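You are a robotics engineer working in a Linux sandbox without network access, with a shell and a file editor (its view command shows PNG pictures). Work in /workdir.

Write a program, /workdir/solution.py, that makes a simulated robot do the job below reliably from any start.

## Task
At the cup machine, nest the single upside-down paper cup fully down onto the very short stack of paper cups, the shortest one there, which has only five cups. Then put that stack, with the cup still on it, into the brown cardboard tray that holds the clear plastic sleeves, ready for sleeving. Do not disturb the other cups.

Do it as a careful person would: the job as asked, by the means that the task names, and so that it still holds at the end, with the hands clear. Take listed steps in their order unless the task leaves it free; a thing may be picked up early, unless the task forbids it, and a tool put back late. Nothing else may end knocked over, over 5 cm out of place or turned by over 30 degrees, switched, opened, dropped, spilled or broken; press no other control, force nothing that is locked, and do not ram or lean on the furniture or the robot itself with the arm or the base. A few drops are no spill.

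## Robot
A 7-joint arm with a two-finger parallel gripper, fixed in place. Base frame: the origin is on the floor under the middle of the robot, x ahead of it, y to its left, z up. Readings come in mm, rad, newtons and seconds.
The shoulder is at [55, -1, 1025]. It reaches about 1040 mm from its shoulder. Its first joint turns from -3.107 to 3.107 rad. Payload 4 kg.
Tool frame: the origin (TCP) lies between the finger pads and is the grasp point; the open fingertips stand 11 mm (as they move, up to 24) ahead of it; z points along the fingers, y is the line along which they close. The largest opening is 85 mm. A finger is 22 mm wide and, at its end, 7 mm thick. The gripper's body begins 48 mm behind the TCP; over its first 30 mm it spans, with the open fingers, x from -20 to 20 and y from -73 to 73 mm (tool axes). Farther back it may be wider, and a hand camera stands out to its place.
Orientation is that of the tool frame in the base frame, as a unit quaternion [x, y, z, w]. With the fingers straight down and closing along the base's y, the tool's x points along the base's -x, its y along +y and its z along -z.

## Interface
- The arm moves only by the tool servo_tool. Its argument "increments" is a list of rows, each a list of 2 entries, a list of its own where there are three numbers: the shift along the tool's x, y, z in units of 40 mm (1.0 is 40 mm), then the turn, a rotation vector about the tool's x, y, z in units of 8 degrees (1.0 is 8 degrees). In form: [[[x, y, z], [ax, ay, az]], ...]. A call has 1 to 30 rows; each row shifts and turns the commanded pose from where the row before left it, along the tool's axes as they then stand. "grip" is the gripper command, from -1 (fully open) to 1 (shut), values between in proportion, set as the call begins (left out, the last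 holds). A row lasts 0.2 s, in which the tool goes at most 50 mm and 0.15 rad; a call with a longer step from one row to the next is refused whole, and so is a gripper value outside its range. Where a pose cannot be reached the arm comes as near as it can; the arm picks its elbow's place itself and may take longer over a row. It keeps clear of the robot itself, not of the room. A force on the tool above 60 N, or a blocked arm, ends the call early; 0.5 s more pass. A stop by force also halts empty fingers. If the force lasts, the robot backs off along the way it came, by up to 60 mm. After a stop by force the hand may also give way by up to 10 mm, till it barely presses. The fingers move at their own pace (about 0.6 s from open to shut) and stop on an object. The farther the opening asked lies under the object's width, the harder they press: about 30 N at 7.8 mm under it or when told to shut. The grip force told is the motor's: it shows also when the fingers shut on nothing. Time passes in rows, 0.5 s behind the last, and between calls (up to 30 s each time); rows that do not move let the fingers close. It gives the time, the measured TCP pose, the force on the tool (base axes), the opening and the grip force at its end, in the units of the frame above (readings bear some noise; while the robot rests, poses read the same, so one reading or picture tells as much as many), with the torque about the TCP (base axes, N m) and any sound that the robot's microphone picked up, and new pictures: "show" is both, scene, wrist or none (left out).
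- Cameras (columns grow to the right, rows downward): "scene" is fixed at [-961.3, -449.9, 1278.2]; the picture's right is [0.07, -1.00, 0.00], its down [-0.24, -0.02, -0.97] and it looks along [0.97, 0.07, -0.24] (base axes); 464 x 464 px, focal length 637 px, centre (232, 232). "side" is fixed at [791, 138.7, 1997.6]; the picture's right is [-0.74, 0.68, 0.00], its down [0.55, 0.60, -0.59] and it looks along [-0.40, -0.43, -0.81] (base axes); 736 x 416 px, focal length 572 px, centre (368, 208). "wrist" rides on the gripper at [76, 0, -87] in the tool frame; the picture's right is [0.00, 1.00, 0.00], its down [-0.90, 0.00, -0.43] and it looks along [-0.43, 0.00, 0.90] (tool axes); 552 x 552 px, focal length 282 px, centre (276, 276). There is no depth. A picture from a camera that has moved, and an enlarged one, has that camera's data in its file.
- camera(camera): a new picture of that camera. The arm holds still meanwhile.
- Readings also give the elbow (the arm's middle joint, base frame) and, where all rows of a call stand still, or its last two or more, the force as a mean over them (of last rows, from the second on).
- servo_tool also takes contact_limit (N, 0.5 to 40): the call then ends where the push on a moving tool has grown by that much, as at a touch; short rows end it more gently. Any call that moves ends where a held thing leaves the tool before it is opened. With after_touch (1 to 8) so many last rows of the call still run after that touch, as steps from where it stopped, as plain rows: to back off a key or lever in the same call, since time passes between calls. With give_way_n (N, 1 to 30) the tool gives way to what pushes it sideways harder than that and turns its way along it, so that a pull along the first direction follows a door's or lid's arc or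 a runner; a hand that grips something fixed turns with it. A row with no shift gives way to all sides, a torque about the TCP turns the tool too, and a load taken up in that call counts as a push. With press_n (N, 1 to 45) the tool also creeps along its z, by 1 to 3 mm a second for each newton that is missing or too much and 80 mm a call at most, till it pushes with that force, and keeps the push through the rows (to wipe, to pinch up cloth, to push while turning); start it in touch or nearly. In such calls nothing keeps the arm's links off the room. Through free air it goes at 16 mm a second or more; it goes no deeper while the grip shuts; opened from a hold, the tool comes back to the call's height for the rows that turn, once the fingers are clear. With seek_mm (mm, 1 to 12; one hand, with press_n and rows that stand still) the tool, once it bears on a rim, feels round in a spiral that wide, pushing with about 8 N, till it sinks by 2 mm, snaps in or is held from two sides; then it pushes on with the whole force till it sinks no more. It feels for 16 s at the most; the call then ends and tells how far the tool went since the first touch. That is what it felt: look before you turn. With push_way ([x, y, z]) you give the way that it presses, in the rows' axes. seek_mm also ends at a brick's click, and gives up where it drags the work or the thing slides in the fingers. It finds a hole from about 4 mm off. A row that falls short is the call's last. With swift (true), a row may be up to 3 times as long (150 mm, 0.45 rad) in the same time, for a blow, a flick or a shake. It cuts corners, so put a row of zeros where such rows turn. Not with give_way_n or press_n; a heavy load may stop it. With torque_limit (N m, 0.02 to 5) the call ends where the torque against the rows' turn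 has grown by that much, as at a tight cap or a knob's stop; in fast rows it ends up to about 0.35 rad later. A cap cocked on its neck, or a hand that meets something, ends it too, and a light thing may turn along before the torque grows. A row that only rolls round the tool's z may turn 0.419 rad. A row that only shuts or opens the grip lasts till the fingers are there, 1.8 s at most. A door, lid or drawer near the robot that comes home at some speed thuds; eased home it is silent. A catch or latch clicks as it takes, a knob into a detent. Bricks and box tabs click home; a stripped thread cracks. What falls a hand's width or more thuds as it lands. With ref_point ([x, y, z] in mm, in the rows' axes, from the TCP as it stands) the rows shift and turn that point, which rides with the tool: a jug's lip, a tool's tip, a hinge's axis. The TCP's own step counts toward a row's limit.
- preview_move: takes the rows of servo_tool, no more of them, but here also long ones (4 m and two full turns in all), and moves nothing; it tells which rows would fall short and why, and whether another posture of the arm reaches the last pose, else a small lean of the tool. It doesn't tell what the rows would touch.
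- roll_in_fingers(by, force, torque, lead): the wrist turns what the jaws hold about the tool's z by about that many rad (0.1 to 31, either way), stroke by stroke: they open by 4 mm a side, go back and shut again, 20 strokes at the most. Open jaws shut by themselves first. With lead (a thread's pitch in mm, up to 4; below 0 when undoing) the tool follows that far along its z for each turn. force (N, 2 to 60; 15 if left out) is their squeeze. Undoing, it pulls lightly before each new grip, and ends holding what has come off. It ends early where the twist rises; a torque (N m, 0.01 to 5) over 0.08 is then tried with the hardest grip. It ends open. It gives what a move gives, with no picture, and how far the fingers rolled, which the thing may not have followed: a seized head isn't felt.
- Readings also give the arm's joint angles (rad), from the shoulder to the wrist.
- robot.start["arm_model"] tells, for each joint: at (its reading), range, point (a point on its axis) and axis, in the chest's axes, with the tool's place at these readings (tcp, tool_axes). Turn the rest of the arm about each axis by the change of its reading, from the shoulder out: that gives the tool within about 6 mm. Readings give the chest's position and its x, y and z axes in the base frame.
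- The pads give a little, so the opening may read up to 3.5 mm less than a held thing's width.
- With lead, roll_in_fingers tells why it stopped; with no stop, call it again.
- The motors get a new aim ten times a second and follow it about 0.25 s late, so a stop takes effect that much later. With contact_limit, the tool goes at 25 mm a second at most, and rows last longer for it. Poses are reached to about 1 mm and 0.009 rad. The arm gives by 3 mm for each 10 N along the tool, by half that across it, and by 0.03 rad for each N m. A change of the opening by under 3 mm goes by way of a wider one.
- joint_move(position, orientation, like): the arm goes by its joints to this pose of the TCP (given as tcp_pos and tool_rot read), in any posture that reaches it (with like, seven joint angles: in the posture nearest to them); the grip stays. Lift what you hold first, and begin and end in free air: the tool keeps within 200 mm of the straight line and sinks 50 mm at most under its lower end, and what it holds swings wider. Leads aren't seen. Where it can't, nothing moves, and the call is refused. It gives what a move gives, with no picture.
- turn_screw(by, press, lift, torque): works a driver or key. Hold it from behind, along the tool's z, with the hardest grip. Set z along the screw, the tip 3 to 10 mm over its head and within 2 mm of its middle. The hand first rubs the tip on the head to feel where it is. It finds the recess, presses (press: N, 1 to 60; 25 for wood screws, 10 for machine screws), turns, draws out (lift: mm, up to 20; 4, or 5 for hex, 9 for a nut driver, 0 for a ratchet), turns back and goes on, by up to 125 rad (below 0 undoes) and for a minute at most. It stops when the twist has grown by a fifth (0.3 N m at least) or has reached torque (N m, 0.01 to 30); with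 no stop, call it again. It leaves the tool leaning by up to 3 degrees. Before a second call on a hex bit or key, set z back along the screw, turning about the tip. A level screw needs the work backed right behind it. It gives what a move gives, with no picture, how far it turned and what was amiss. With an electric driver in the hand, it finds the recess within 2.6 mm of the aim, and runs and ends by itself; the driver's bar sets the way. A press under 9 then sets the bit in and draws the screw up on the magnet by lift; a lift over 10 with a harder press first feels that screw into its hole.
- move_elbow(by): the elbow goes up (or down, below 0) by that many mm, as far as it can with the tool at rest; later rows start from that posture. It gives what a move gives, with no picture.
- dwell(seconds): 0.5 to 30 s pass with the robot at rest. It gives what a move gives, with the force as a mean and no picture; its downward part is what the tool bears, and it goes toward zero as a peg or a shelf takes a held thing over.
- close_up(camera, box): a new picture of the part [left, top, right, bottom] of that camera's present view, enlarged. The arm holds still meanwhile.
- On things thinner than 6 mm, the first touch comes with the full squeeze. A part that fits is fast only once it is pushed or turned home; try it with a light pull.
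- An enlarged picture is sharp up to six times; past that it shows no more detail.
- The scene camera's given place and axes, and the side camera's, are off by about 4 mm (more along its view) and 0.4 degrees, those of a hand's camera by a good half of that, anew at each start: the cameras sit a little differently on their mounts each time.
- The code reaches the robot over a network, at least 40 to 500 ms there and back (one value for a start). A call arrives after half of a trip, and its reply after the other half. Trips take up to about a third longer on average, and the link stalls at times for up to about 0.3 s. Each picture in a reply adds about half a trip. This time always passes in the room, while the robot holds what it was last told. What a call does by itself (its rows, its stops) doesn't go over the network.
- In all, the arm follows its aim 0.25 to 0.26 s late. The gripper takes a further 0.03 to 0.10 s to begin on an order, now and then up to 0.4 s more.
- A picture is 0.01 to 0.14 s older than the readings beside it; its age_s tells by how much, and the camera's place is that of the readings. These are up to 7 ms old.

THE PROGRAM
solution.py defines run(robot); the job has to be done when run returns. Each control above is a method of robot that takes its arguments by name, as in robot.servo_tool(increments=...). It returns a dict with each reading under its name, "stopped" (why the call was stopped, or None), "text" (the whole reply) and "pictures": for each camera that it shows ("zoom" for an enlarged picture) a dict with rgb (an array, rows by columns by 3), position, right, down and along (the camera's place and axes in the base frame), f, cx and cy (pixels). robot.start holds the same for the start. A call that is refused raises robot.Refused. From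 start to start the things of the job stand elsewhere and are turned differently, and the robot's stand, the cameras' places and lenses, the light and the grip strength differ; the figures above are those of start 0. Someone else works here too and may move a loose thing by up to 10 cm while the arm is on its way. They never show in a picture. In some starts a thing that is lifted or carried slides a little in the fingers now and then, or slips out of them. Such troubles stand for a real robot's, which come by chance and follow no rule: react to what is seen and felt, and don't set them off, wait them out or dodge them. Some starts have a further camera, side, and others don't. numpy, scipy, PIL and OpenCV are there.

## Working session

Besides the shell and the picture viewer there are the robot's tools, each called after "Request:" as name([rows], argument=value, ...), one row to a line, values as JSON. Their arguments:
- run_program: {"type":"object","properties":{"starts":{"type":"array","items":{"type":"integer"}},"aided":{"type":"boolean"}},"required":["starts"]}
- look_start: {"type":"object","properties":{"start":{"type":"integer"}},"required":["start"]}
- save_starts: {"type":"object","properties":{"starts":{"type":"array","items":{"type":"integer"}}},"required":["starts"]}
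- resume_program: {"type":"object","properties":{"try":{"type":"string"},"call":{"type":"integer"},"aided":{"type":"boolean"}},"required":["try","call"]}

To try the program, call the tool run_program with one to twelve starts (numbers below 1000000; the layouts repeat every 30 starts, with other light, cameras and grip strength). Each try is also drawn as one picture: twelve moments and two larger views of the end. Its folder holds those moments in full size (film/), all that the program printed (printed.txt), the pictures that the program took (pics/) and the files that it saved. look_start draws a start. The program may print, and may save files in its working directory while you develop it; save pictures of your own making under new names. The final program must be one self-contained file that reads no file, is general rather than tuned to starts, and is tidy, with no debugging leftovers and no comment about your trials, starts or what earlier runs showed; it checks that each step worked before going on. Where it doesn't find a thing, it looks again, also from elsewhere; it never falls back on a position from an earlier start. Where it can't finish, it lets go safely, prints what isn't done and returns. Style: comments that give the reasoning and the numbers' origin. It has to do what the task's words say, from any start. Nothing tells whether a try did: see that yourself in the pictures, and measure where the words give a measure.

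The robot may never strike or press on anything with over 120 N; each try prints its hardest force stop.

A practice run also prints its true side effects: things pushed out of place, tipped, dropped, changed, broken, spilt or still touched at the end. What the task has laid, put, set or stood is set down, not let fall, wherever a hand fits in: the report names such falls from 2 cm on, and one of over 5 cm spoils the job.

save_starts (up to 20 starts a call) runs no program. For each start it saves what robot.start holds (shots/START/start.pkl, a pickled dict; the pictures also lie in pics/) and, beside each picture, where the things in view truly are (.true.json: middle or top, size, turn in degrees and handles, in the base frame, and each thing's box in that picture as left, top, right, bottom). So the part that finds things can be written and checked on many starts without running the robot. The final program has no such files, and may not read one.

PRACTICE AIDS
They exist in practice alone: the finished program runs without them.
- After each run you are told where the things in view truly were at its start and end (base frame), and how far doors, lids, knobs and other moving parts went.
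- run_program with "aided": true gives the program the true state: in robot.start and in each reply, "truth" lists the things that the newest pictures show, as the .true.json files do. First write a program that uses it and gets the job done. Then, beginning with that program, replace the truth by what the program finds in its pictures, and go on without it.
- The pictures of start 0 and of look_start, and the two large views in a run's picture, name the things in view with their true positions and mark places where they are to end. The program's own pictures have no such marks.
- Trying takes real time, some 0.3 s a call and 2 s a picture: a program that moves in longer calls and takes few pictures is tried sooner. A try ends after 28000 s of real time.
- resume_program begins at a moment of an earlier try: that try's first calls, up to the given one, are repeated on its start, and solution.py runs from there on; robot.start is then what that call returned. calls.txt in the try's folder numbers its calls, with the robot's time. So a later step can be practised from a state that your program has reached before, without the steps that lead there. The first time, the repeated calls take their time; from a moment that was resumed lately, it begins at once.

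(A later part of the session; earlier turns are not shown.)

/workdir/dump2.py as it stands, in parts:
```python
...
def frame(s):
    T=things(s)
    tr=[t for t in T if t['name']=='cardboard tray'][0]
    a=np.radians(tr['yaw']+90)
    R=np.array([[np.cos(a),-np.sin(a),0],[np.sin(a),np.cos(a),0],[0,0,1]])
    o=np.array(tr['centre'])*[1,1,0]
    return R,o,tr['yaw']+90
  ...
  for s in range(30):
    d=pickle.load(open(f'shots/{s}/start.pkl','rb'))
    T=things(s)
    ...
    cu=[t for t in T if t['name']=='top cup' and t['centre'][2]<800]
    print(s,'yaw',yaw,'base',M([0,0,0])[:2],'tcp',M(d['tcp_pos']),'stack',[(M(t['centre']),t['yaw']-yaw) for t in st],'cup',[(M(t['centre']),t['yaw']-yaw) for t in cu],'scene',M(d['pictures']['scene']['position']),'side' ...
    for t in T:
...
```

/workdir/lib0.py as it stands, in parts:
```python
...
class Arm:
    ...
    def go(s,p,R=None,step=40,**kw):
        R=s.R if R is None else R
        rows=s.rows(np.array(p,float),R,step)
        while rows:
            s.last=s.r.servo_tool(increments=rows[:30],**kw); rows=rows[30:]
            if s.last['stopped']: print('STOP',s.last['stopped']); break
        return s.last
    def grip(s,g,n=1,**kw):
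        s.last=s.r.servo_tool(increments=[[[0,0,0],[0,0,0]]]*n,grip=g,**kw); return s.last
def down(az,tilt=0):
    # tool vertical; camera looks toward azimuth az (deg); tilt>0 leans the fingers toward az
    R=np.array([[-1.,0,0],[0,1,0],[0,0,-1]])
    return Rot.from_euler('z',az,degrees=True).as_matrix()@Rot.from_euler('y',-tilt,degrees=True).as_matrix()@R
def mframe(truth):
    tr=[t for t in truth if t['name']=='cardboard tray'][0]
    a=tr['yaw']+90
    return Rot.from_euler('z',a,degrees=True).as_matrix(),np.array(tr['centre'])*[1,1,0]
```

Request:
run_program(starts=[0], aided=true)

```text
start 0: the program ran to its end; ended at 29 s after 9 calls; force stops 0; side effects: none; picture: runs/003_start0/film.png
truly, at the start (base frame, mm): paper cup stack middle [569.0, -389.0, 970.0], turned 37.0 degrees; cardboard tray middle [128.0, -612.0, 784.0], turned -135.0 degrees; main switch middle [-68.0, -710.0, 1310.0], turned to 90.0 degrees (shut 0.0, open 90.0); top cup middle [242.0, -483.0, 859.0], turned 174.0 degrees; top cup middle [259.0, -434.0, 859.0], turned 134.0 degrees; top cup middle [336.0, -472.0, 918.0], turned -80.0 degrees; paper cup stack middle [241.0, -483.0, 815.0], turned 174.0 degrees; top cup middle [306.0, -601.0, 968.0], turned 119.0 degrees; paper cup stack middle [259.0, -434.0, 815.0], turned 134.0 degrees; top cup middle [323.0, -353.0, 876.0], turned -105.0 degrees; top cup middle [336.0, -410.0, 880.0], turned -135.0 degrees; cup shell stack middle [275.0, -711.0, 1180.0], turned -135.0 degrees; paper cup stack middle [306.0, -601.0, 916.0], turned 119.0 degrees
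truly, at the end (base frame, mm): paper cup stack middle [569.0, -389.0, 970.0], turned 37.0 degrees; cardboard tray middle [128.0, -612.0, 784.0], turned -135.0 degrees; top cup middle [359.0, -314.0, 872.0], turned 61.0 degrees; top cup middle [502.0, -219.0, 775.0], turned -135.0 degrees; paper cup stack middle [361.0, -314.0, 821.0], turned 61.0 degrees; top cup middle [323.0, -353.0, 876.0], turned -105.0 degrees; paper cup stack middle [325.0, -353.0, 823.0], turned -105.0 degrees; top cup middle [709.0, -87.0, 947.0], turned 85.0 degrees; top cup middle [336.0, -410.0, 880.0], turned -135.0 degrees; paper cup stack middle [710.0, -87.0, 895.0], turned 85.0 degrees; deck stop button middle [598.0, -416.0, 955.0], slid to -0.0 (shut 0.0, open 3.0); paper cup stack middle [424.0, -412.0, 817.0], turned 8.0 degrees; top cup middle [379.0, -440.0, 880.0], turned 135.0 degrees; deck start button middle [580.0, -434.0, 955.0], slid to -0.0 (shut 0.0, open 3.0); paper cup stack middle [337.0, -410.0, 825.0], turned -135.0 degrees; paper cup stack middle [379.0, -441.0, 825.0], turned 135.0 degrees
truly, parts that move: main switch turns from 0 (shut) to 90 (open) degrees: 90 at the start, 90 to 90 on the way, 90 at the end; deck start button slides from 0 (shut) to 3 (open) mm: -0 at the start, -0 to -0 on the way, -0 at the end; deck stop button slides from 0 (shut) to 3 (open) mm: -0 at the start, -0 to -0 on the way, -0 at the end
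24, -6.109], 'chest position': [0.1, -0.1, 1024.9], 'chest axes': [[1.0, 0.0, 0.0], [0.0, 1.0, 0.0], [0.0, 0.0, 1.0]], 'truth': [{'name': 'paper cup stack', 'centre': [569.0, -389.0, 970.0], 'size': [50.0, 50.0, 71.0], 'yaw': 37.0, 'tilt': 0, 'foot_top_z': [935.0, 1006.0]}, {'name': 'cardboard tray', 'centre': [128.0, -612.0, 784.0], 'size': [241.0, 316.0, 67.0], 'yaw': -135.0, 'tilt': 0, 'foot_top_z': [750.0, 817.0]}, {'name': 'top cup', 'centre': [359.0, -314.0, 872.0], 'size': [49.0, 49.0, 50.0], 'yaw': 61.0, 'tilt': 0, 'foot_top_z': [847.0, 897.0]}, {'name': 'top cup', 'centre': [502.0, -219.0, 775.0], 'size': [49.0, 49.0, 50.0], 'yaw': -135.0, 'tilt': 0, 'foot_top_z': [750.0, 800.0]}, {'name': 'paper cup stack', 'centre': [361.0, -314.0, 821.0], 'size': [53.0, 53.0, 142.0], 'yaw': 61.0, 'tilt': 0, 'foot_top_z': [750.0, 892.0]}, {'name': 'top cup', 'centre': [323.0, -353.0, 876.0], 'size': [49.0, 49.0, 50.0], 'yaw': -105.0, 'tilt': 0, 'foot_top_z': [851.0, 901.0]}, {'name': 'paper cup stack', 'centre': [325.0, -353.0, 823.0], 'size': [52.0, 53.0, 147.0], 'yaw': -105.0, 'tilt': 0, 'foot_top_z': [750.0, 897.0]}, {'name': 'top cup', 'centre': [709.0, -87.0, 947.0], 'size': [49.0, 49.0, 50.0], 'yaw': 85.0, 'tilt': 0, 'foot_top_z': [922.0, 972.0]}, {'name': 'top cup', 'centre': [336.0, -410.0, 880.0], 'size': [49.0, 49.0, 50.0], 'yaw': -135.0, 'tilt': 0, 'foot_top_z': [855.0, 905.0]}, {'name': 'paper cup stack', 'centre': [710.0, -87.0, 895.0], 'size': [51.0, 51.0, 147.0], 'yaw': 85.0, 'tilt': 0, 'foot_top_z': [821.0, 968.0]}, {'name': 'deck stop button', 'centre': [598.0, -416.0, 955.0], 'handles': [[598.0, -416.0, 959.0]], 'moves': 'slides', 'axis': [0.0, 0.0, -1.0], 'now': -0.0, 'shut_open': [0.0, 3.0]}, {'name': 'paper cup stack', 'centre': [424.0, -412.0, 817.0], 'size':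 [54.0, 51.0, 134.0], 'yaw': 8.0, 'tilt': 0, 'foot_top_z': [750.0, 884.0]}, {'name': 'top cup', 'centre': [379.0, -440.0, 880.0], 'size': [49.0, 49.0, 50.0], 'yaw': 135.0, 'tilt': 0, 'foot_top_z': [855.0, 905.0]}, {'name': 'deck start button', 'centre': [580.0, -434.0, 955.0], 'handles': [[580.0, -434.0, 959.0]], 'moves': 'slides', 'axis': [0.0, 0.0, -1.0], 'now': -0.0, 'shut_open': [0.0, 3.0]}, {'name': 'paper cup stack', 'centre': [337.0, -410.0, 825.0], 'size': [53.0, 52.0, 151.0], 'yaw': -135.0, 'tilt': 0, 'foot_top_z': [750.0, 901.0]}, {'name': 'paper cup stack', 'centre': [379.0, -441.0, 825.0], 'size': [52.0, 51.0, 151.0], 'yaw': 135.0, 'tilt': 0, 'foot_top_z': [750.0, 901.0]}]}
```

```bash
cd /workdir; ls runs/003_start0 runs/003_start0/pics; cut -c1-400 runs/003_start0/printed.txt; cat runs/003_start0/calls.txt | cut -c1-200; python3 -c "
import cv2,glob,numpy as np
fs=sorted(glob.glob('runs/003_start0/pics/*wrist.png'))[-9:]
ims=[cv2.imread(f) for f in fs]
cv2.imwrite('pics/a.png',np.vstack([np.hstack(ims[i:i+3]) for i in range(0,9,3)]))"
```

```text
runs/003_start0:
calls.txt
film
film.png
pics
printed.txt
solution.py

runs/003_start0/pics:
000_scene.json
000_scene.png
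000_side.json
000_side.png
000_wrist.json
000_wrist.png
001_wrist.json
001_wrist.png
002_wrist.json
002_wrist.png
003_wrist.json
003_wrist.png
005_wrist.json
005_wrist.png
006_wrist.json
006_wrist.png
007_wrist.json
007_wrist.png
009_wrist.json
009_wrist.png
010_wrist.json
010_wrist.png
012_wrist.json
012_wrist.png
<class 'list'>
[{'name': 'paper cup stack', 'centre': [569.0, -389.0, 970.0], 'size': [50.0, 50.0, 71.0], 'yaw': 37.0, 'tilt': 0, 'foot_top_z': [935.0, 1006.0]}, {'name': 'cardboard tray', 'centre': [128.0, -612.0, 784.0], 'size': [241.0, 316.0, 67.0], 'yaw': -135.0, 'tilt': 0, 'foot_top_z': [750.0, 817.0]}]
(-150, 150, 1200) 0 0 [-149.1  150.6 1199.7] [-1.105, 0.246, 0.431, 1.096, -0.101, 1.82, -2.431] 2.2
(-60, 60, 1150) -45 -10 [ -77.6   76.7 1158.2] [-1.381, 0.646, 0.202, 0.59, -0.129, 2.053, -3.061] 5.0
(-100, 450, 1200) 0 0 [-100.5  451.3 1200.3] [0.138, 0.258, 1.08, 1.18, -0.236, 1.826, -3.06] 8.4
(-40, 480, 1150) 0 10 [ -40.3  479.7 1150. ] [0.264, 0.319, 1.185, 1.332, -0.311, 1.515, -3.06] 10.3
(-60, 400, 1100) 30 35 [ -59.3  400.  1099.8] [0.436, -0.321, 1.182, 1.951, -0.017, 0.775, -2.581] 12.6
(-60, 600, 1100) -20 35 [ -60.9  600.  1098.6] [-2.402, -1.164, -0.892, 1.658, -1.07, 1.532, -3.06] 18.3
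(20, 350, 1200) 70 10 [  -5.6  433.4 1167.6] [-3.063, -0.56, -1.478, 1.299, -0.869, 1.691, -1.838] 22.1
(-150, 470, 1030) 0 55 [-138.2  467.3 1040.6] [-2.15, -0.942, -0.67, 2.531, -1.414, 1.072, -1.791] 25.0
(-100, 540, 1000) 0 -10 [-100.8  539.7 1001.1] [-2.871, -0.922, -1.491, 1.484, -0.838, 1.841, -2.632] 28.0
time: 28.0
tcp_pos: [438.4, -159.1, 1001.1]
tool_rot: [0.382, 0.92, 0.033, -0.082]
contact_force: [-0.2, -0.5, -0.1]
moment: [0.02, 0.0, 0.0]
opening: 84.8
gripper_force: 0.0
joint angles: [-2.871, -0.922, -1.491, 1.484, -0.838, 1.841, -2.632]
elbow: [383.4, 101.9, 1273.1]
joints allow a turn about the tool's z of: [0.524, -6.109]
chest position: [0.1, -0.1, 1024.9]
chest axes: [[1.0, 0.0, 0.0], [0.0, 1.0, 0.0], [0.0, 0.0, 1.0]]
{'stopped': None, 'time': 28.0, 'tcp_pos': [438.4, -159.1, 1001.1], 'tool_rot': [0.382, 0.92, 0.033, -0.082], 'contact_force': [-0.2, -0.5, -0.1], 'moment': [0.02, 0.0, 0.0], 'opening': 84.8, 'gripper_force': 0.0, 'joint angles': [-2.871, -0.922, -1.491, 1.484, -0.838, 1.841, -2.632], 'elbow': [383.4, 101.9, 1273.1], "joints allow a turn about the tool's z of": [0.524, -6.109], 'chest position': [
1 2.2 s servo_tool
2 5.0 s servo_tool
3 8.4 s servo_tool
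4 10.3 s servo_tool
5 12.6 s servo_tool
6 18.3 s servo_tool
7 22.1 s servo_tool
8 25.0 s servo_tool
9 28.0 s servo_tool
```

View /workdir/pics/a.png

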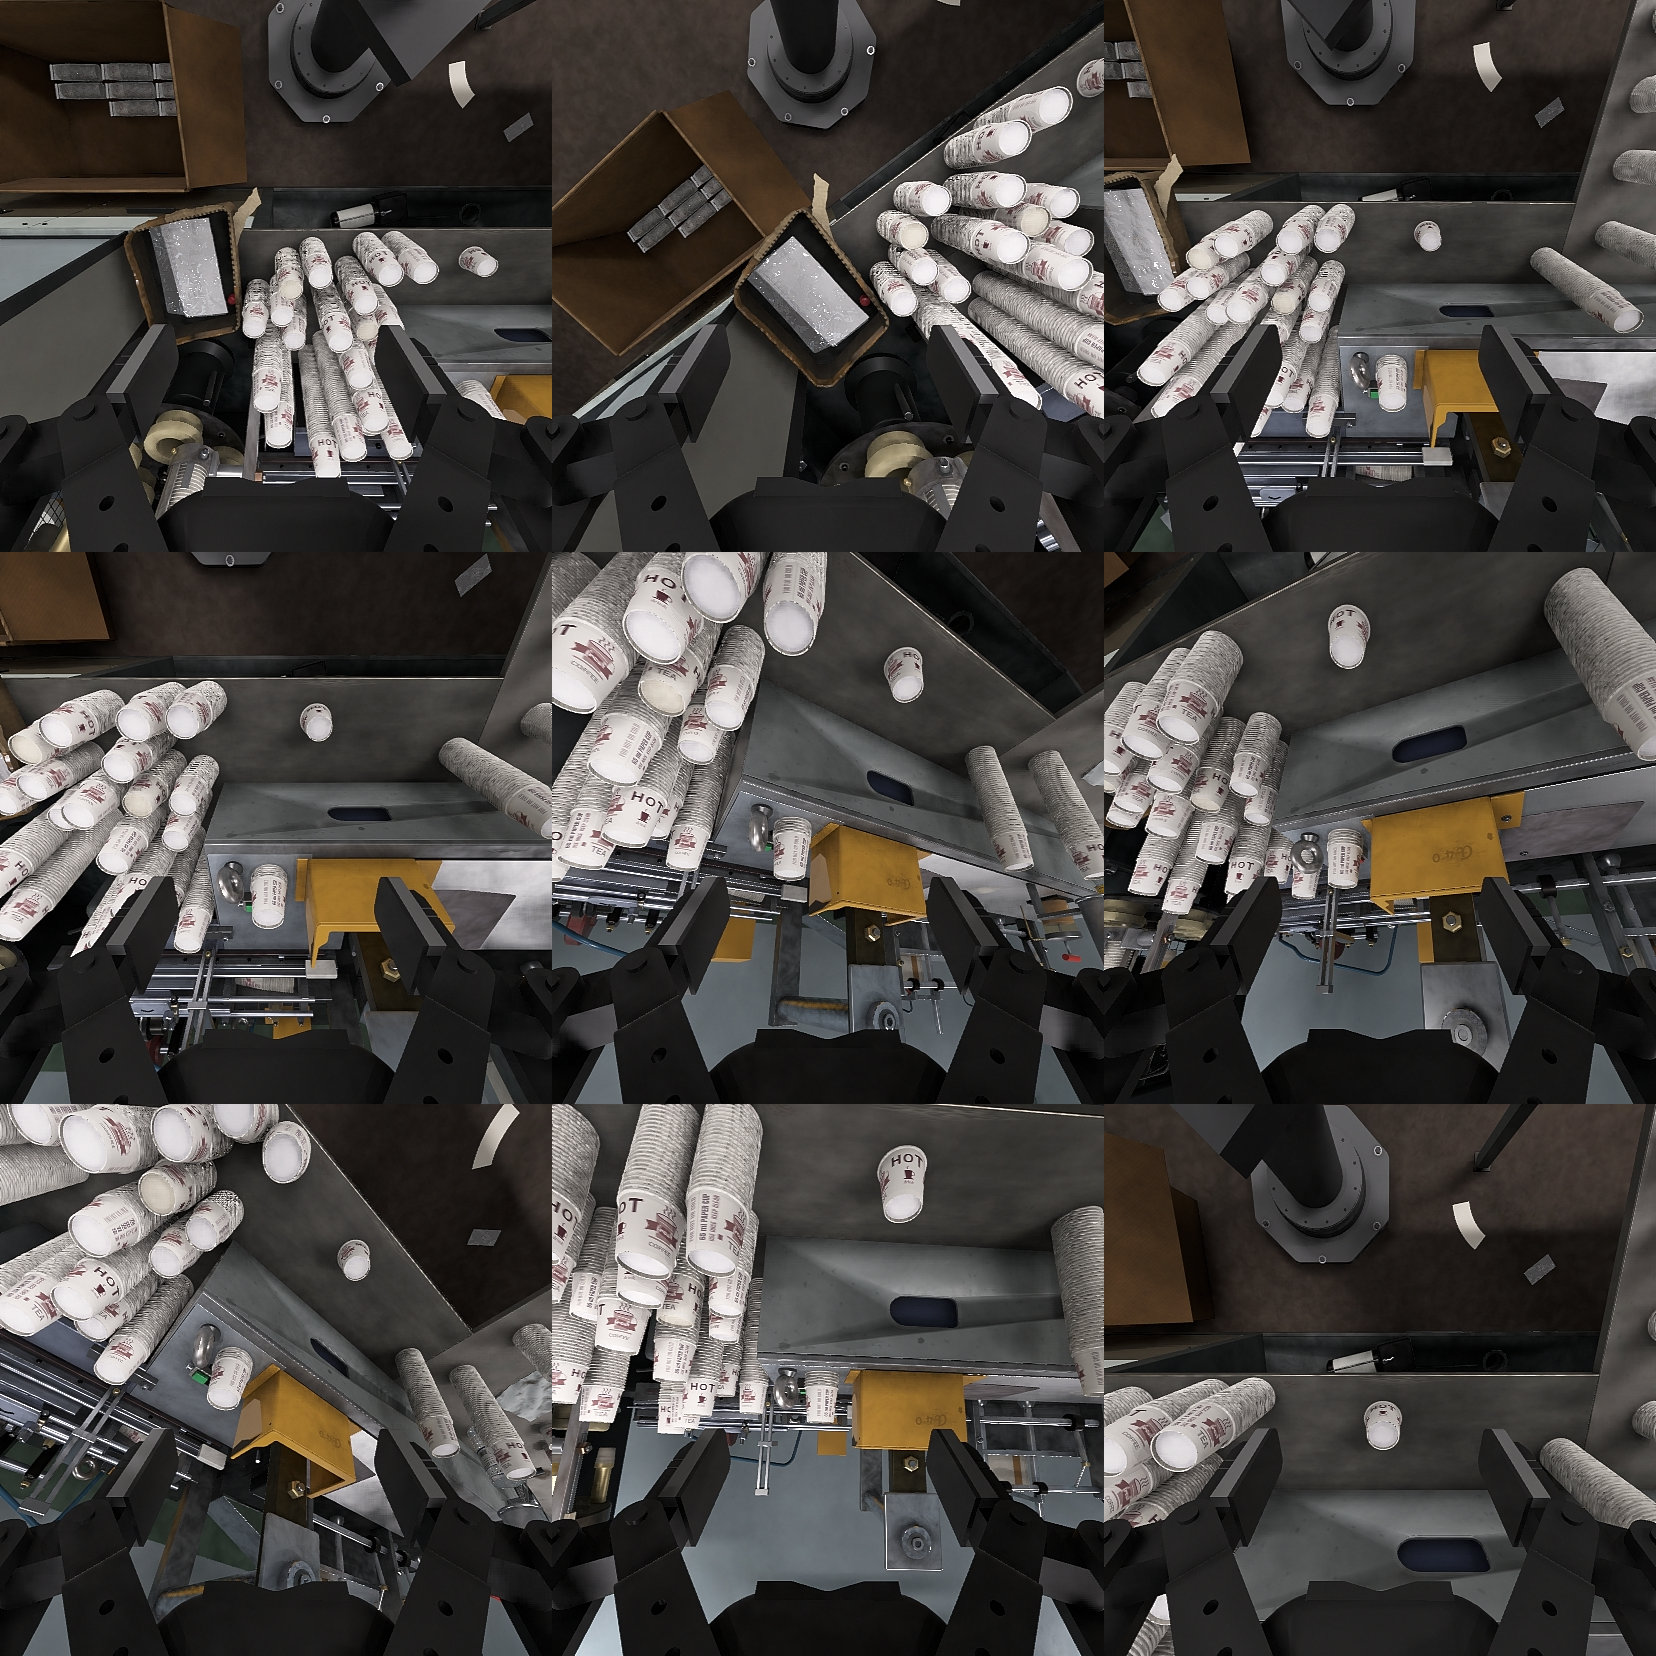

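```bash
cd /workdir; cat > tools.py <<'E'
import json,glob,cv2,numpy as np
from dump2 import frame
def load(f):
    c=json.load(open(f.replace('.png','.json')))
    c={k:(np.array(v,float) if isinstance(v,list) else v) for k,v in c.items()}
    c['rgb']=cv2.imread(f)[:,:,::-1].copy(); return c
def toM(c,s):
    R,o,_=frame(s%30); c=dict(c)
    c['position']=R.T@(c['position']-o)
    for k in('right','down','along'): c[k]=R.T@c[k]
    return c
def ray(c,u,v):
    d=c['along']+c['right']*(u-c['cx'])/c['f']+c['down']*(v-c['cy'])/c['f']; return d/np.linalg.norm(d)
def tri(obs):
    A=np.zeros((3,3));b=np.zeros(3)
    for c,u,v in obs:
        d=ray(c,u,v);P=np.eye(3)-np.outer(d,d);A+=P;b+=P@c['position']
    p=np.linalg.solve(A,b)
    return np.round(p,1),[round(float(np.linalg.norm(np.cross(p-c['position'],ray(c,u,v)))),1) for c,u,v in obs]
def proj(c,P):
    d=np.asarray(P,float)-c['position'];z=d@c['along']
    return np.stack([c['cx']+c['f']*(d@c['right'])/z,c['cy']+c['f']*(d@c['down'])/z],-1)
def ortho(c,z,x0,x1,y0,y1,k=2,grid=50):
    xs=np.arange(x1,x0,-1/k);ys=np.arange(y1,y0,-1/k)
    X,Y=np.meshgrid(xs,ys,indexing='ij');uv=(proj(c,np.stack([X,Y,X*0+z],-1))-0.5).astype(np.float32)
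    im=cv2.remap(c['rgb'][:,:,::-1].copy(),uv[...,0],uv[...,1],cv2.INTER_CUBIC)
    for x in range(int(np.ceil(x0/grid))*grid,x1,grid):
        r=int((x1-x)*k);im[r,::4]=(0,255,255);cv2.putText(im,str(x),(2,r-2),0,0.4,(0,255,255))
    for y in range(int(np.ceil(y0/grid))*grid,y1,grid):
        r=int((y1-y)*k)
        if r<im.shape[1]: im[::4,r]=(0,255,255);cv2.putText(im,str(y),(r+2,12),0,0.4,(0,255,255))
    return im
def sheet(ims,n,out='pics/a.png',size=None):
    if size: ims=[cv2.resize(i,None,fx=size/i.shape[1],fy=size/i.shape[1],interpolation=cv2.INTER_AREA if size<i.shape[1] else cv2.INTER_CUBIC) for i in ims]
    h=max(i.shape[0] for i in ims);w=max(i.shape[1] for i in ims)
    ims=[cv2.copyMakeBorder(i,0,h-i.shape[0],0,w-i.shape[1],0) for i in ims]
    while len(ims)%n: ims.append(ims[0]*0)
    cv2.imwrite(out,np.vstack([np.hstack(ims[i:i+n]) for i in range(0,len(ims),n)]))
E
python3 - <<'E'
from tools import *
fs=sorted(glob.glob('runs/003_start0/pics/*wrist.png'))[-9:]
C=[toM(load(f),0) for f in fs]
def T(*pts):
    return tri([(C[(v//552)*3+u//552],u%552,v%552) for u,v in pts])
print('boss',T((887,1018),(1463,1027),(916,1540),(303,1580)))
print('block ll',T((848,964),(1423,964),(887,1493),(277,1529)))
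print('block lr',T((905,968),(1498,964),(942,1493),(327,1507)))
print('nut',T((873,932),(1452,919),(910,1463),(297,1489),(391,968),(1501,445)))
print('guard top front -y',T((809,902),(1370,902),(853,1446),(313,932),(1437,410),(276,1452)))
print('guard top front +y',T((926,910),(1506,878),(357,1463)))
print('guard bot front -y',T((822,825),(1372,817),(854,1371),(309,860),(1421,351),(268,1366)))
print('eye',T((759,826),(1308,853),(790,1390),(231,881),(1360,369)))
print('stack top',T((790,867),(1343,880),(266,915),(1391,399),(221,1395)))
print('pipe?')
E
```

```text
boss (array([ 152.5,  602.3, 1160.3]), [0.9, 1.7, 0.9, 0.0])
block ll (array([ 170.6,  569.1, 1108.4]), [7.2, 4.4, 2.4, 13.0])
block lr (array([ 142.6,  634.7, 1100.4]), [8.5, 11.0, 1.6, 17.1])
nut (array([ 166.7,  602.5, 1063.2]), [0.6, 2.2, 0.6, 1.4, 0.8, 0.7])
guard top front -y (array([ 135.9,  517.4, 1044.1]), [26.6, 2.2, 4.1, 2.8, 8.0, 24.9])
guard top front +y (array([ 113.6,  658.5, 1034. ]), [4.9, 5.6, 8.7])
guard bot front -y (array([136.3, 516. , 930.7]), [10.8, 3.5, 6.0, 9.9, 4.2, 3.9])
eye (array([136.7, 421.9, 965.2]), [3.4, 0.2, 4.5, 0.6, 0.9])
stack top (array([ 157.4,  467.8, 1001.2]), [3.9, 1.7, 1.1, 0.9, 0.7])
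pipe?
```

```bash
cd /workdir; python3 - <<'E'
from tools import *
import pickle
from scipy.spatial.transform import Rotation as Rot
ims=[]
for s,axis in [(3,0),(22,0),(0,1)]:
    d=pickle.load(open(f'shots/{s}/start.pkl','rb'));c=d['pictures']['scene']
    R=Rot.from_quat(d['tool_rot']).as_matrix();p=np.array(d['tcp_pos'])
    k=2.5
    a=np.arange(-120,120,1/k);z=np.arange(-260,40,1/k)
    Z,A=np.meshgrid(z,a,indexing='ij')
    P=p+A[...,None]*R[:,axis]+Z[...,None]*R[:,2]
    uv=(proj(c,P)-0.5).astype(np.float32)
    im=cv2.remap(c['rgb'][:,:,::-1].copy(),uv[...,0],uv[...,1],cv2.INTER_CUBIC)
    im=(255*(im/255.)**0.5).astype(np.uint8)
    for t in range(-100,120,20):
        r=int((t+120)*k);im[::6,r]=(0,255,255);cv2.putText(im,str(t),(r-10,12),0,0.35,(0,255,255))
    for t in range(-240,40,20):
        r=int((t+260)*k);im[r,::6]=(0,255,255);cv2.putText(im,str(t),(2,r),0,0.35,(0,255,255))
    ims.append(im)
sheet(ims,3)
E
```

```text
(no output)
```

View /workdir/pics/a.png

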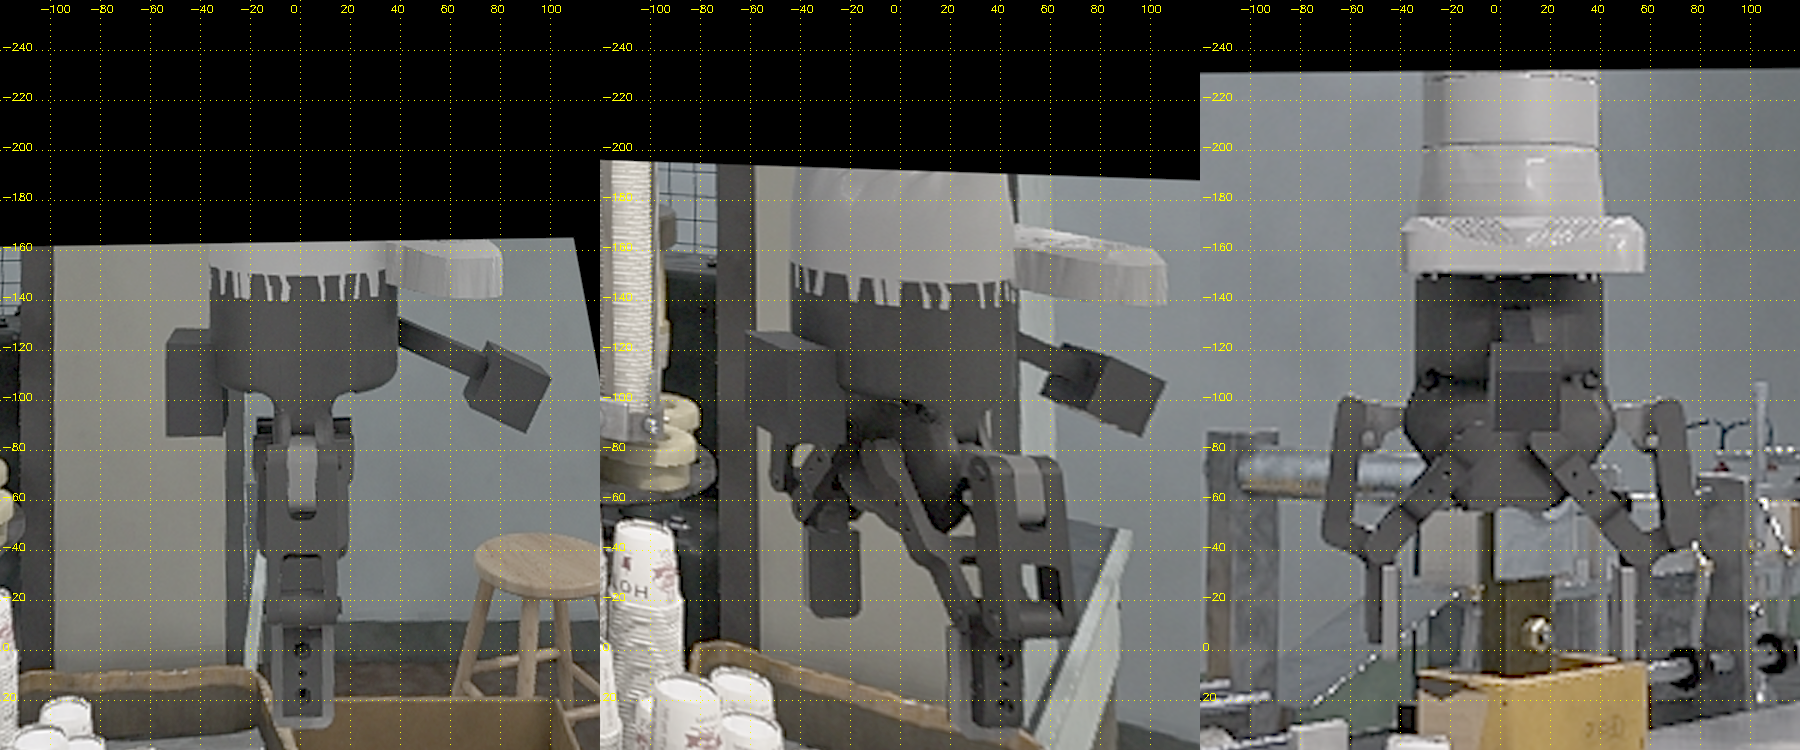

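```bash
cd /workdir
cat lib0.py > solution.py; cat >> solution.py <<'E'
def run(robot):
    a=Arm(robot)
    tr=robot.start['truth']
    Rm,o=mframe(tr)
    W=lambda *p:Rm@np.array(p,float)+o
    M=lambda p:Rm.T@(np.array(p,float)-o)
    def log(n):
        r=a.last
        print(n,np.round(M(a.p),1),'F',r['contact_force'],'op',r['opening'],r['gripper_force'],r['joint angles'],r['time'],r['stopped'])
        for t in r.get('truth',[]):
            c=M(t['centre'])
            if 'cup' in t['name'] and (c[1]>430 and c[1]<700 or c[1]<80): print('     ',t['name'],np.round(c),t['tilt'],t['foot_top_z'])
    def zoom(cam,p,half=45):
        c=robot.start['pictures'][cam];d=p-c['position'];z=d@c['along'];u=c['cx']+c['f']*(d@c['right'])/z;v=c['cy']+c['f']*(d@c['down'])/z
        h,w=c['rgb'].shape[:2]
        robot.close_up(camera=cam,box=[int(max(0,u-half)),int(max(0,v-half)),int(min(w,u+half)),int(min(h,v+half))])
    G=lambda w:1-2*w/85
    st=M([t for t in tr if t['name']=='paper cup stack' and t['size'][2]<90][0]['centre'])
    R=Rm@down(90)
    p=W(-120,480,1200)
    q1=np.arctan2(p[1],p[0]-55); az=np.arctan2(-R[1,0],-R[0,0])
    a.last=robot.joint_move(position=p.tolist(),orientation=Rot.from_matrix(R).as_quat().tolist(),like=[q1,0.2,0,1.3,0,1.6,(az-q1)%(2*np.pi)-np.pi]); log('home')
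    a.go(W(st[0],st[1]-20,1200),R,show='wrist');log('over')
    a.go(W(st[0],st[1],1080),R,show='wrist',contact_limit=5);log('over2')
    a.go(W(-14,542,1080),R,show='wrist');log('overcup')
    a.go(W(-14,542,860),R,show='wrist');log('overcup2')
    a.go(W(-14,542,787),R,show='wrist');log('atcup')
    for w in (46,43,40,37):
        a.grip(G(w),2);log('grip%d'%w)
    a.go(W(-14,542,830),R,show='wrist');log('lift')
    a.go(W(-14,500,1080),R)
    a.go(W(st[0],st[1],1080),R)
    a.go(W(st[0],st[1],1006+37+5),R,show='wrist');log('above')
    zoom('scene',W(st[0],st[1],1010))
    a.go(W(st[0],st[1],1010),R,step=10,contact_limit=3);log('down')
    for z in (1006,1003,1001,999,998,997,996,995):
        a.go(W(st[0],st[1],z),R,step=2,contact_limit=6);log('down')
        if a.last['stopped']:break
    a.go(a.p,R,show='wrist');log('nested')
    zoom('scene',W(st[0],st[1],1010))
    a.grip(G(64),2,show='wrist');log('open')
    a.go(W(st[0],st[1],1080),R,show='wrist');log('up')
    zoom('scene',W(st[0],st[1],990),30)
E
```

```text
(no output)
```

Request:
run_program(starts=[1], aided=true)

```text
start 1: the program ran to its end; ended at 40 s after 29 calls; force stops 0; side effects: none; picture: runs/004_start1/film.png
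truly, at the start (base frame, mm): paper cup stack middle [517.0, -394.0, 970.0], turned 27.0 degrees; cardboard tray middle [93.0, -648.0, 784.0], turned -135.0 degrees; top cup middle [224.0, -470.0, 859.0], turned 134.0 degrees; top cup middle [206.0, -518.0, 859.0], turned 174.0 degrees; main switch middle [-103.0, -745.0, 1310.0], turned to 90.0 degrees (shut 0.0, open 90.0); paper cup stack middle [224.0, -470.0, 815.0], turned 134.0 degrees; top cup middle [288.0, -389.0, 876.0], turned -105.0 degrees; paper cup stack middle [205.0, -518.0, 815.0], turned 174.0 degrees; top cup middle [301.0, -507.0, 918.0], turned -80.0 degrees; top cup middle [301.0, -446.0, 880.0], turned -135.0 degrees
truly, at the end (base frame, mm): paper cup stack middle [517.0, -395.0, 970.0], turned 27.0 degrees; cardboard tray middle [93.0, -648.0, 784.0], turned -135.0 degrees; top cup middle [517.0, -395.0, 985.0], turned -135.0 degrees; deck stop button middle [563.0, -451.0, 955.0], slid to -0.0 (shut 0.0, open 3.0); deck start button middle [544.0, -469.0, 955.0], slid to -0.0 (shut 0.0, open 3.0); top cup middle [509.0, -564.0, 964.0], turned -32.0 degrees; top cup middle [410.0, -546.0, 977.0], turned -168.0 degrees; paper cup stack middle [508.0, -562.0, 911.0], turned -32.0 degrees; top cup middle [460.0, -577.0, 939.0], turned 133.0 degrees; paper cup stack middle [410.0, -546.0, 924.0], turned -168.0 degrees; top cup middle [415.0, -597.0, 993.0], turned 92.0 degrees; top cup middle [363.0, -524.0, 939.0], turned 15.0 degrees; paper cup stack middle [413.0, -598.0, 941.0], turned 92.0 degrees; paper cup stack middle [459.0, -577.0, 886.0], turned 133.0 degrees; top cup middle [343.0, -476.0, 880.0], turned 135.0 degrees; paper cup stack middle [363.0, -525.0, 886.0], turned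 15.0 degrees
truly, parts that move: main switch turns from 0 (shut) to 90 (open) degrees: 90 at the start, 90 to 90 on the way, 90 at the end; deck stop button slides from 0 (shut) to 3 (open) mm: -0 at the start, -0 to -0 on the way, -0 at the end; deck start button slides from 0 (shut) to 3 (open) mm: -0 at the start, -0 to -0 on the way, -0 at the end
24.0]
down [ 120.1  479.9 1005.9] F [-0.5, -0.7, -0.2] op 45.6 34.0 [-0.717, 0.756, -0.01, 0.867, 0.007, 1.517, -1.646] 30.8 None
      paper cup stack [120. 479. 970.] 0 [935.0, 1006.0]
      top cup [120. 479. 994.] 0 [969.0, 1020.0]
down [ 121.6  478.8 1002.9] F [0.0, 0.7, 1.1] op 45.6 33.8 [-0.721, 0.77, -0.01, 0.846, 0.003, 1.532, -1.642] 31.8 None
      paper cup stack [121. 479. 970.] 0 [935.0, 1006.0]
      top cup [122. 478. 991.] 1 [966.0, 1017.0]
down [ 119.9  479.7 1000. ] F [0.8, 1.2, -0.6] op 45.6 34.1 [-0.717, 0.756, -0.009, 0.885, 0.007, 1.499, -1.648] 32.7 None
      paper cup stack [120. 479. 970.] 0 [935.0, 1006.0]
      top cup [120. 479. 988.] 0 [963.0, 1014.0]
down [ 119.4  479.6 1000.7] F [-0.5, 0.7, 0.5] op 45.6 33.9 [-0.717, 0.754, -0.009, 0.885, 0.007, 1.499, -1.646] 33.5 None
      paper cup stack [120. 479. 970.] 0 [935.0, 1006.0]
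      top cup [120. 479. 989.] 0 [964.0, 1014.0]
down [120.8 479.1 997.5] F [0.1, 0.5, 0.2] op 45.6 34.1 [-0.714, 0.766, -0.005, 0.873, 0.009, 1.508, -1.648] 34.4 None
      paper cup stack [121. 479. 971.] 0 [935.0, 1006.0]
      top cup [121. 479. 986.] 0 [961.0, 1011.0]
down [120.1 479.8 997.4] F [0.0, 0.8, -0.7] op 45.6 33.7 [-0.714, 0.764, -0.005, 0.876, 0.009, 1.504, -1.648] 35.2 None
      paper cup stack [120. 479. 971.] 0 [935.0, 1006.0]
      top cup [120. 479. 986.] 0 [961.0, 1011.0]
down [119.8 479.  996.9] F [-0.2, -0.7, 1.8] op 45.6 33.8 [-0.724, 0.754, -0.01, 0.897, -0.002, 1.485, -1.646] 36.0 None
      paper cup stack [120. 479. 971.] 1 [935.0, 1007.0]
      top cup [120. 479. 985.] 1 [960.0, 1011.0]
down [120.5 479.6 997.1] F [-2.0, 1.4, 6.1] op 45.6 33.8 [-0.716, 0.763, -0.007, 0.883, 0.005, 1.497, -1.646] 36.7 None
      paper cup stack [121. 479. 970.] 0 [935.0, 1006.0]
      top cup [121. 479. 985.] 0 [960.0, 1010.0]
nested [120.5 479.6 997.1] F [-0.7, 0.3, 4.6] op 45.6 33.8 [-0.716, 0.761, -0.005, 0.883, 0.005, 1.496, -1.646] 37.5 None
      paper cup stack [121. 479. 970.] 0 [935.0, 1006.0]
      top cup [121. 479. 985.] 0 [960.0, 1010.0]
open [120.6 479.6 997.1] F [-0.6, -0.1, 0.3] op 64.3 0.0 [-0.716, 0.763, -0.005, 0.88, 0.005, 1.501, -1.646] 39.2 None
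      paper cup stack [121. 479. 970.] 0 [935.0, 1006.0]
      top cup [121. 479. 985.] 0 [960.0, 1010.0]
up [ 118.5  478.6 1076.1] F [0.3, 0.3, -0.3] op 64.3 0.0 [-0.71, 0.77, 0.01, 0.613, -0.007, 1.759, -1.639] 40.4 None
      paper cup stack [121. 479. 970.] 0 [935.0, 1006.0]
      top cup [121. 479. 985.] 0 [960.0, 1010.0]
```

```bash
cd /workdir; cat runs/004_start1/printed.txt | head -48; ls runs/004_start1/pics/*.png; python3 -c "
from tools import *
fs=sorted(glob.glob('runs/004_start1/pics/*.png'))[3:]
sheet([cv2.imread(f) for f in fs],4,size=460)"
```

```text
home [-120.4  479.9 1200. ] F [0.7, -0.3, 0.3] op 85.2 0.1 [-0.654, 0.14, 0.016, 1.213, -0.003, 1.794, -1.688] 4.0 None
      paper cup stack [120. 479. 970.] 0 [935.0, 1006.0]
over [  47.   465.4 1200.2] F [-0.3, 0.1, 0.2] op 85.2 0.1 [-0.731, 0.637, -0.009, 0.449, 0.009, 2.053, -1.628] 5.6 None
      paper cup stack [120. 479. 970.] 0 [935.0, 1006.0]
over2 [ 121.6  480.4 1080.1] F [0.2, -0.5, -0.9] op 85.2 0.1 [-0.714, 0.785, 0.003, 0.571, -0.009, 1.785, -1.642] 11.8 None
      paper cup stack [120. 479. 970.] 0 [935.0, 1006.0]
overcup [ -14.5  542.4 1077.3] F [-0.1, 0.7, 0.1] op 85.2 0.0 [-0.564, 0.405, -0.003, 1.244, 0.002, 1.492, -1.796] 13.4 None
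      paper cup stack [120. 479. 970.] 0 [935.0, 1006.0]
      top cup [-14. 543. 775.] 0 [750.0, 800.0]
overcup2 [-12.1 541.9 862.7] F [0.3, -0.6, -0.2] op 85.2 0.1 [-0.583, 0.604, -0.03, 1.653, 0.021, 0.887, -1.812] 15.2 None
      paper cup stack [120. 479. 970.] 0 [935.0, 1006.0]
      top cup [-14. 543. 775.] 0 [750.0, 800.0]
atcup [-14.8 543.1 787. ] F [-0.4, -0.3, 0.2] op 85.2 0.0 [-0.564, 0.726, -0.007, 1.728, 0.012, 0.688, -1.808] 16.2 None
      paper cup stack [120. 479. 970.] 0 [935.0, 1006.0]
      top cup [-14. 543. 775.] 0 [750.0, 800.0]
grip46 [-15.1 543.1 786.6] F [-0.3, 0.7, 0.1] op 45.8 0.0 [-0.562, 0.726, -0.007, 1.73, 0.014, 0.684, -1.81] 17.4 None
      paper cup stack [120. 479. 970.] 0 [935.0, 1006.0]
      top cup [-15. 542. 775.] 0 [750.0, 800.0]
grip43 [-15.  543.1 786.7] F [0.7, -0.3, 0.8] op 45.6 8.0 [-0.562, 0.726, -0.007, 1.73, 0.014, 0.686, -1.81] 18.3 None
      paper cup stack [120. 479. 970.] 0 [935.0, 1006.0]
      top cup [-15. 542. 775.] 0 [750.0, 800.0]
grip40 [-14.9 543.1 786.7] F [-0.5, 0.3, 0.3] op 45.6 19.5 [-0.562, 0.726, -0.007, 1.728, 0.014, 0.686, -1.81] 19.3 None
      paper cup stack [120. 479. 970.] 0 [935.0, 1006.0]
      top cup [-15. 542. 775.] 0 [750.0, 800.0]
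grip37 [-15.3 543.  786.7] F [0.0, -0.2, -0.1] op 45.6 33.6 [-0.562, 0.726, -0.007, 1.73, 0.012, 0.684, -1.808] 20.4 None
      paper cup stack [120. 479. 970.] 0 [935.0, 1006.0]
      top cup [-15. 542. 775.] 0 [750.0, 800.0]
lift [-14.8 541.4 831.9] F [0.0, -1.3, 0.4] op 45.6 33.9 [-0.579, 0.648, -0.028, 1.696, 0.03, 0.798, -1.819] 21.6 None
      paper cup stack [120. 479. 970.] 0 [935.0, 1006.0]
      top cup [-15. 541. 820.] 0 [795.0, 845.0]
above [ 120.3  480.  1050. ] F [0.6, 0.0, 0.0] op 45.6 34.2 [-0.716, 0.763, -0.012, 0.71, 0.012, 1.669, -1.649] 27.2 None
      paper cup stack [120. 479. 970.] 0 [935.0, 1006.0]
      top cup [ 120.  479. 1039.] 0 [1014.0, 1064.0]
down [ 118.5  478.9 1010.6] F [0.1, 0.8, -0.7] op 45.6 34.2 [-0.719, 0.749, -0.01, 0.864, 0.007, 1.524, -1.646] 29.6 None
      paper cup stack [120. 479. 971.] 0 [935.0, 1006.0]
      top cup [119. 478. 999.] 0 [974.0, 1024.0]
down [ 120.1  479.9 1005.9] F [-0.5, -0.7, -0.2] op 45.6 34.0 [-0.717, 0.756, -0.01, 0.867, 0.007, 1.517, -1.646] 30.8 None
      paper cup stack [120. 479. 970.] 0 [935.0, 1006.0]
      top cup [120. 479. 994.] 0 [969.0, 1020.0]
down [ 121.6  478.8 1002.9] F [0.0, 0.7, 1.1] op 45.6 33.8 [-0.721, 0.77, -0.01, 0.846, 0.003, 1.532, -1.642] 31.8 None
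      paper cup stack [121. 479. 970.] 0 [935.0, 1006.0]
      top cup [122. 478. 991.] 1 [966.0, 1017.0]
down [ 119.9  479.7 1000. ] F [0.8, 1.2, -0.6] op 45.6 34.1 [-0.717, 0.756, -0.009, 0.885, 0.007, 1.499, -1.648] 32.7 None
      paper cup stack [120. 479. 970.] 0 [935.0, 1006.0]
      top cup [120. 479. 988.] 0 [963.0, 1014.0]
down [ 119.4  479.6 1000.7] F [-0.5, 0.7, 0.5] op 45.6 33.9 [-0.717, 0.754, -0.009, 0.885, 0.007, 1.499, -1.646] 33.5 None
      paper cup stack [120. 479. 970.] 0 [935.0, 1006.0]
      top cup [120. 479. 989.] 0 [964.0, 1014.0]
runs/004_start1/pics/000_scene.png
runs/004_start1/pics/000_side.png
runs/004_start1/pics/000_wrist.png
runs/004_start1/pics/002_wrist.png
runs/004_start1/pics/004_wrist.png
runs/004_start1/pics/006_wrist.png
runs/004_start1/pics/007_wrist.png
runs/004_start1/pics/008_wrist.png
runs/004_start1/pics/014_wrist.png
runs/004_start1/pics/018_wrist.png
runs/004_start1/pics/019_zoom.png
runs/004_start1/pics/031_wrist.png
runs/004_start1/pics/032_zoom.png
runs/004_start1/pics/033_wrist.png
runs/004_start1/pics/034_wrist.png
runs/004_start1/pics/036_zoom.png
```

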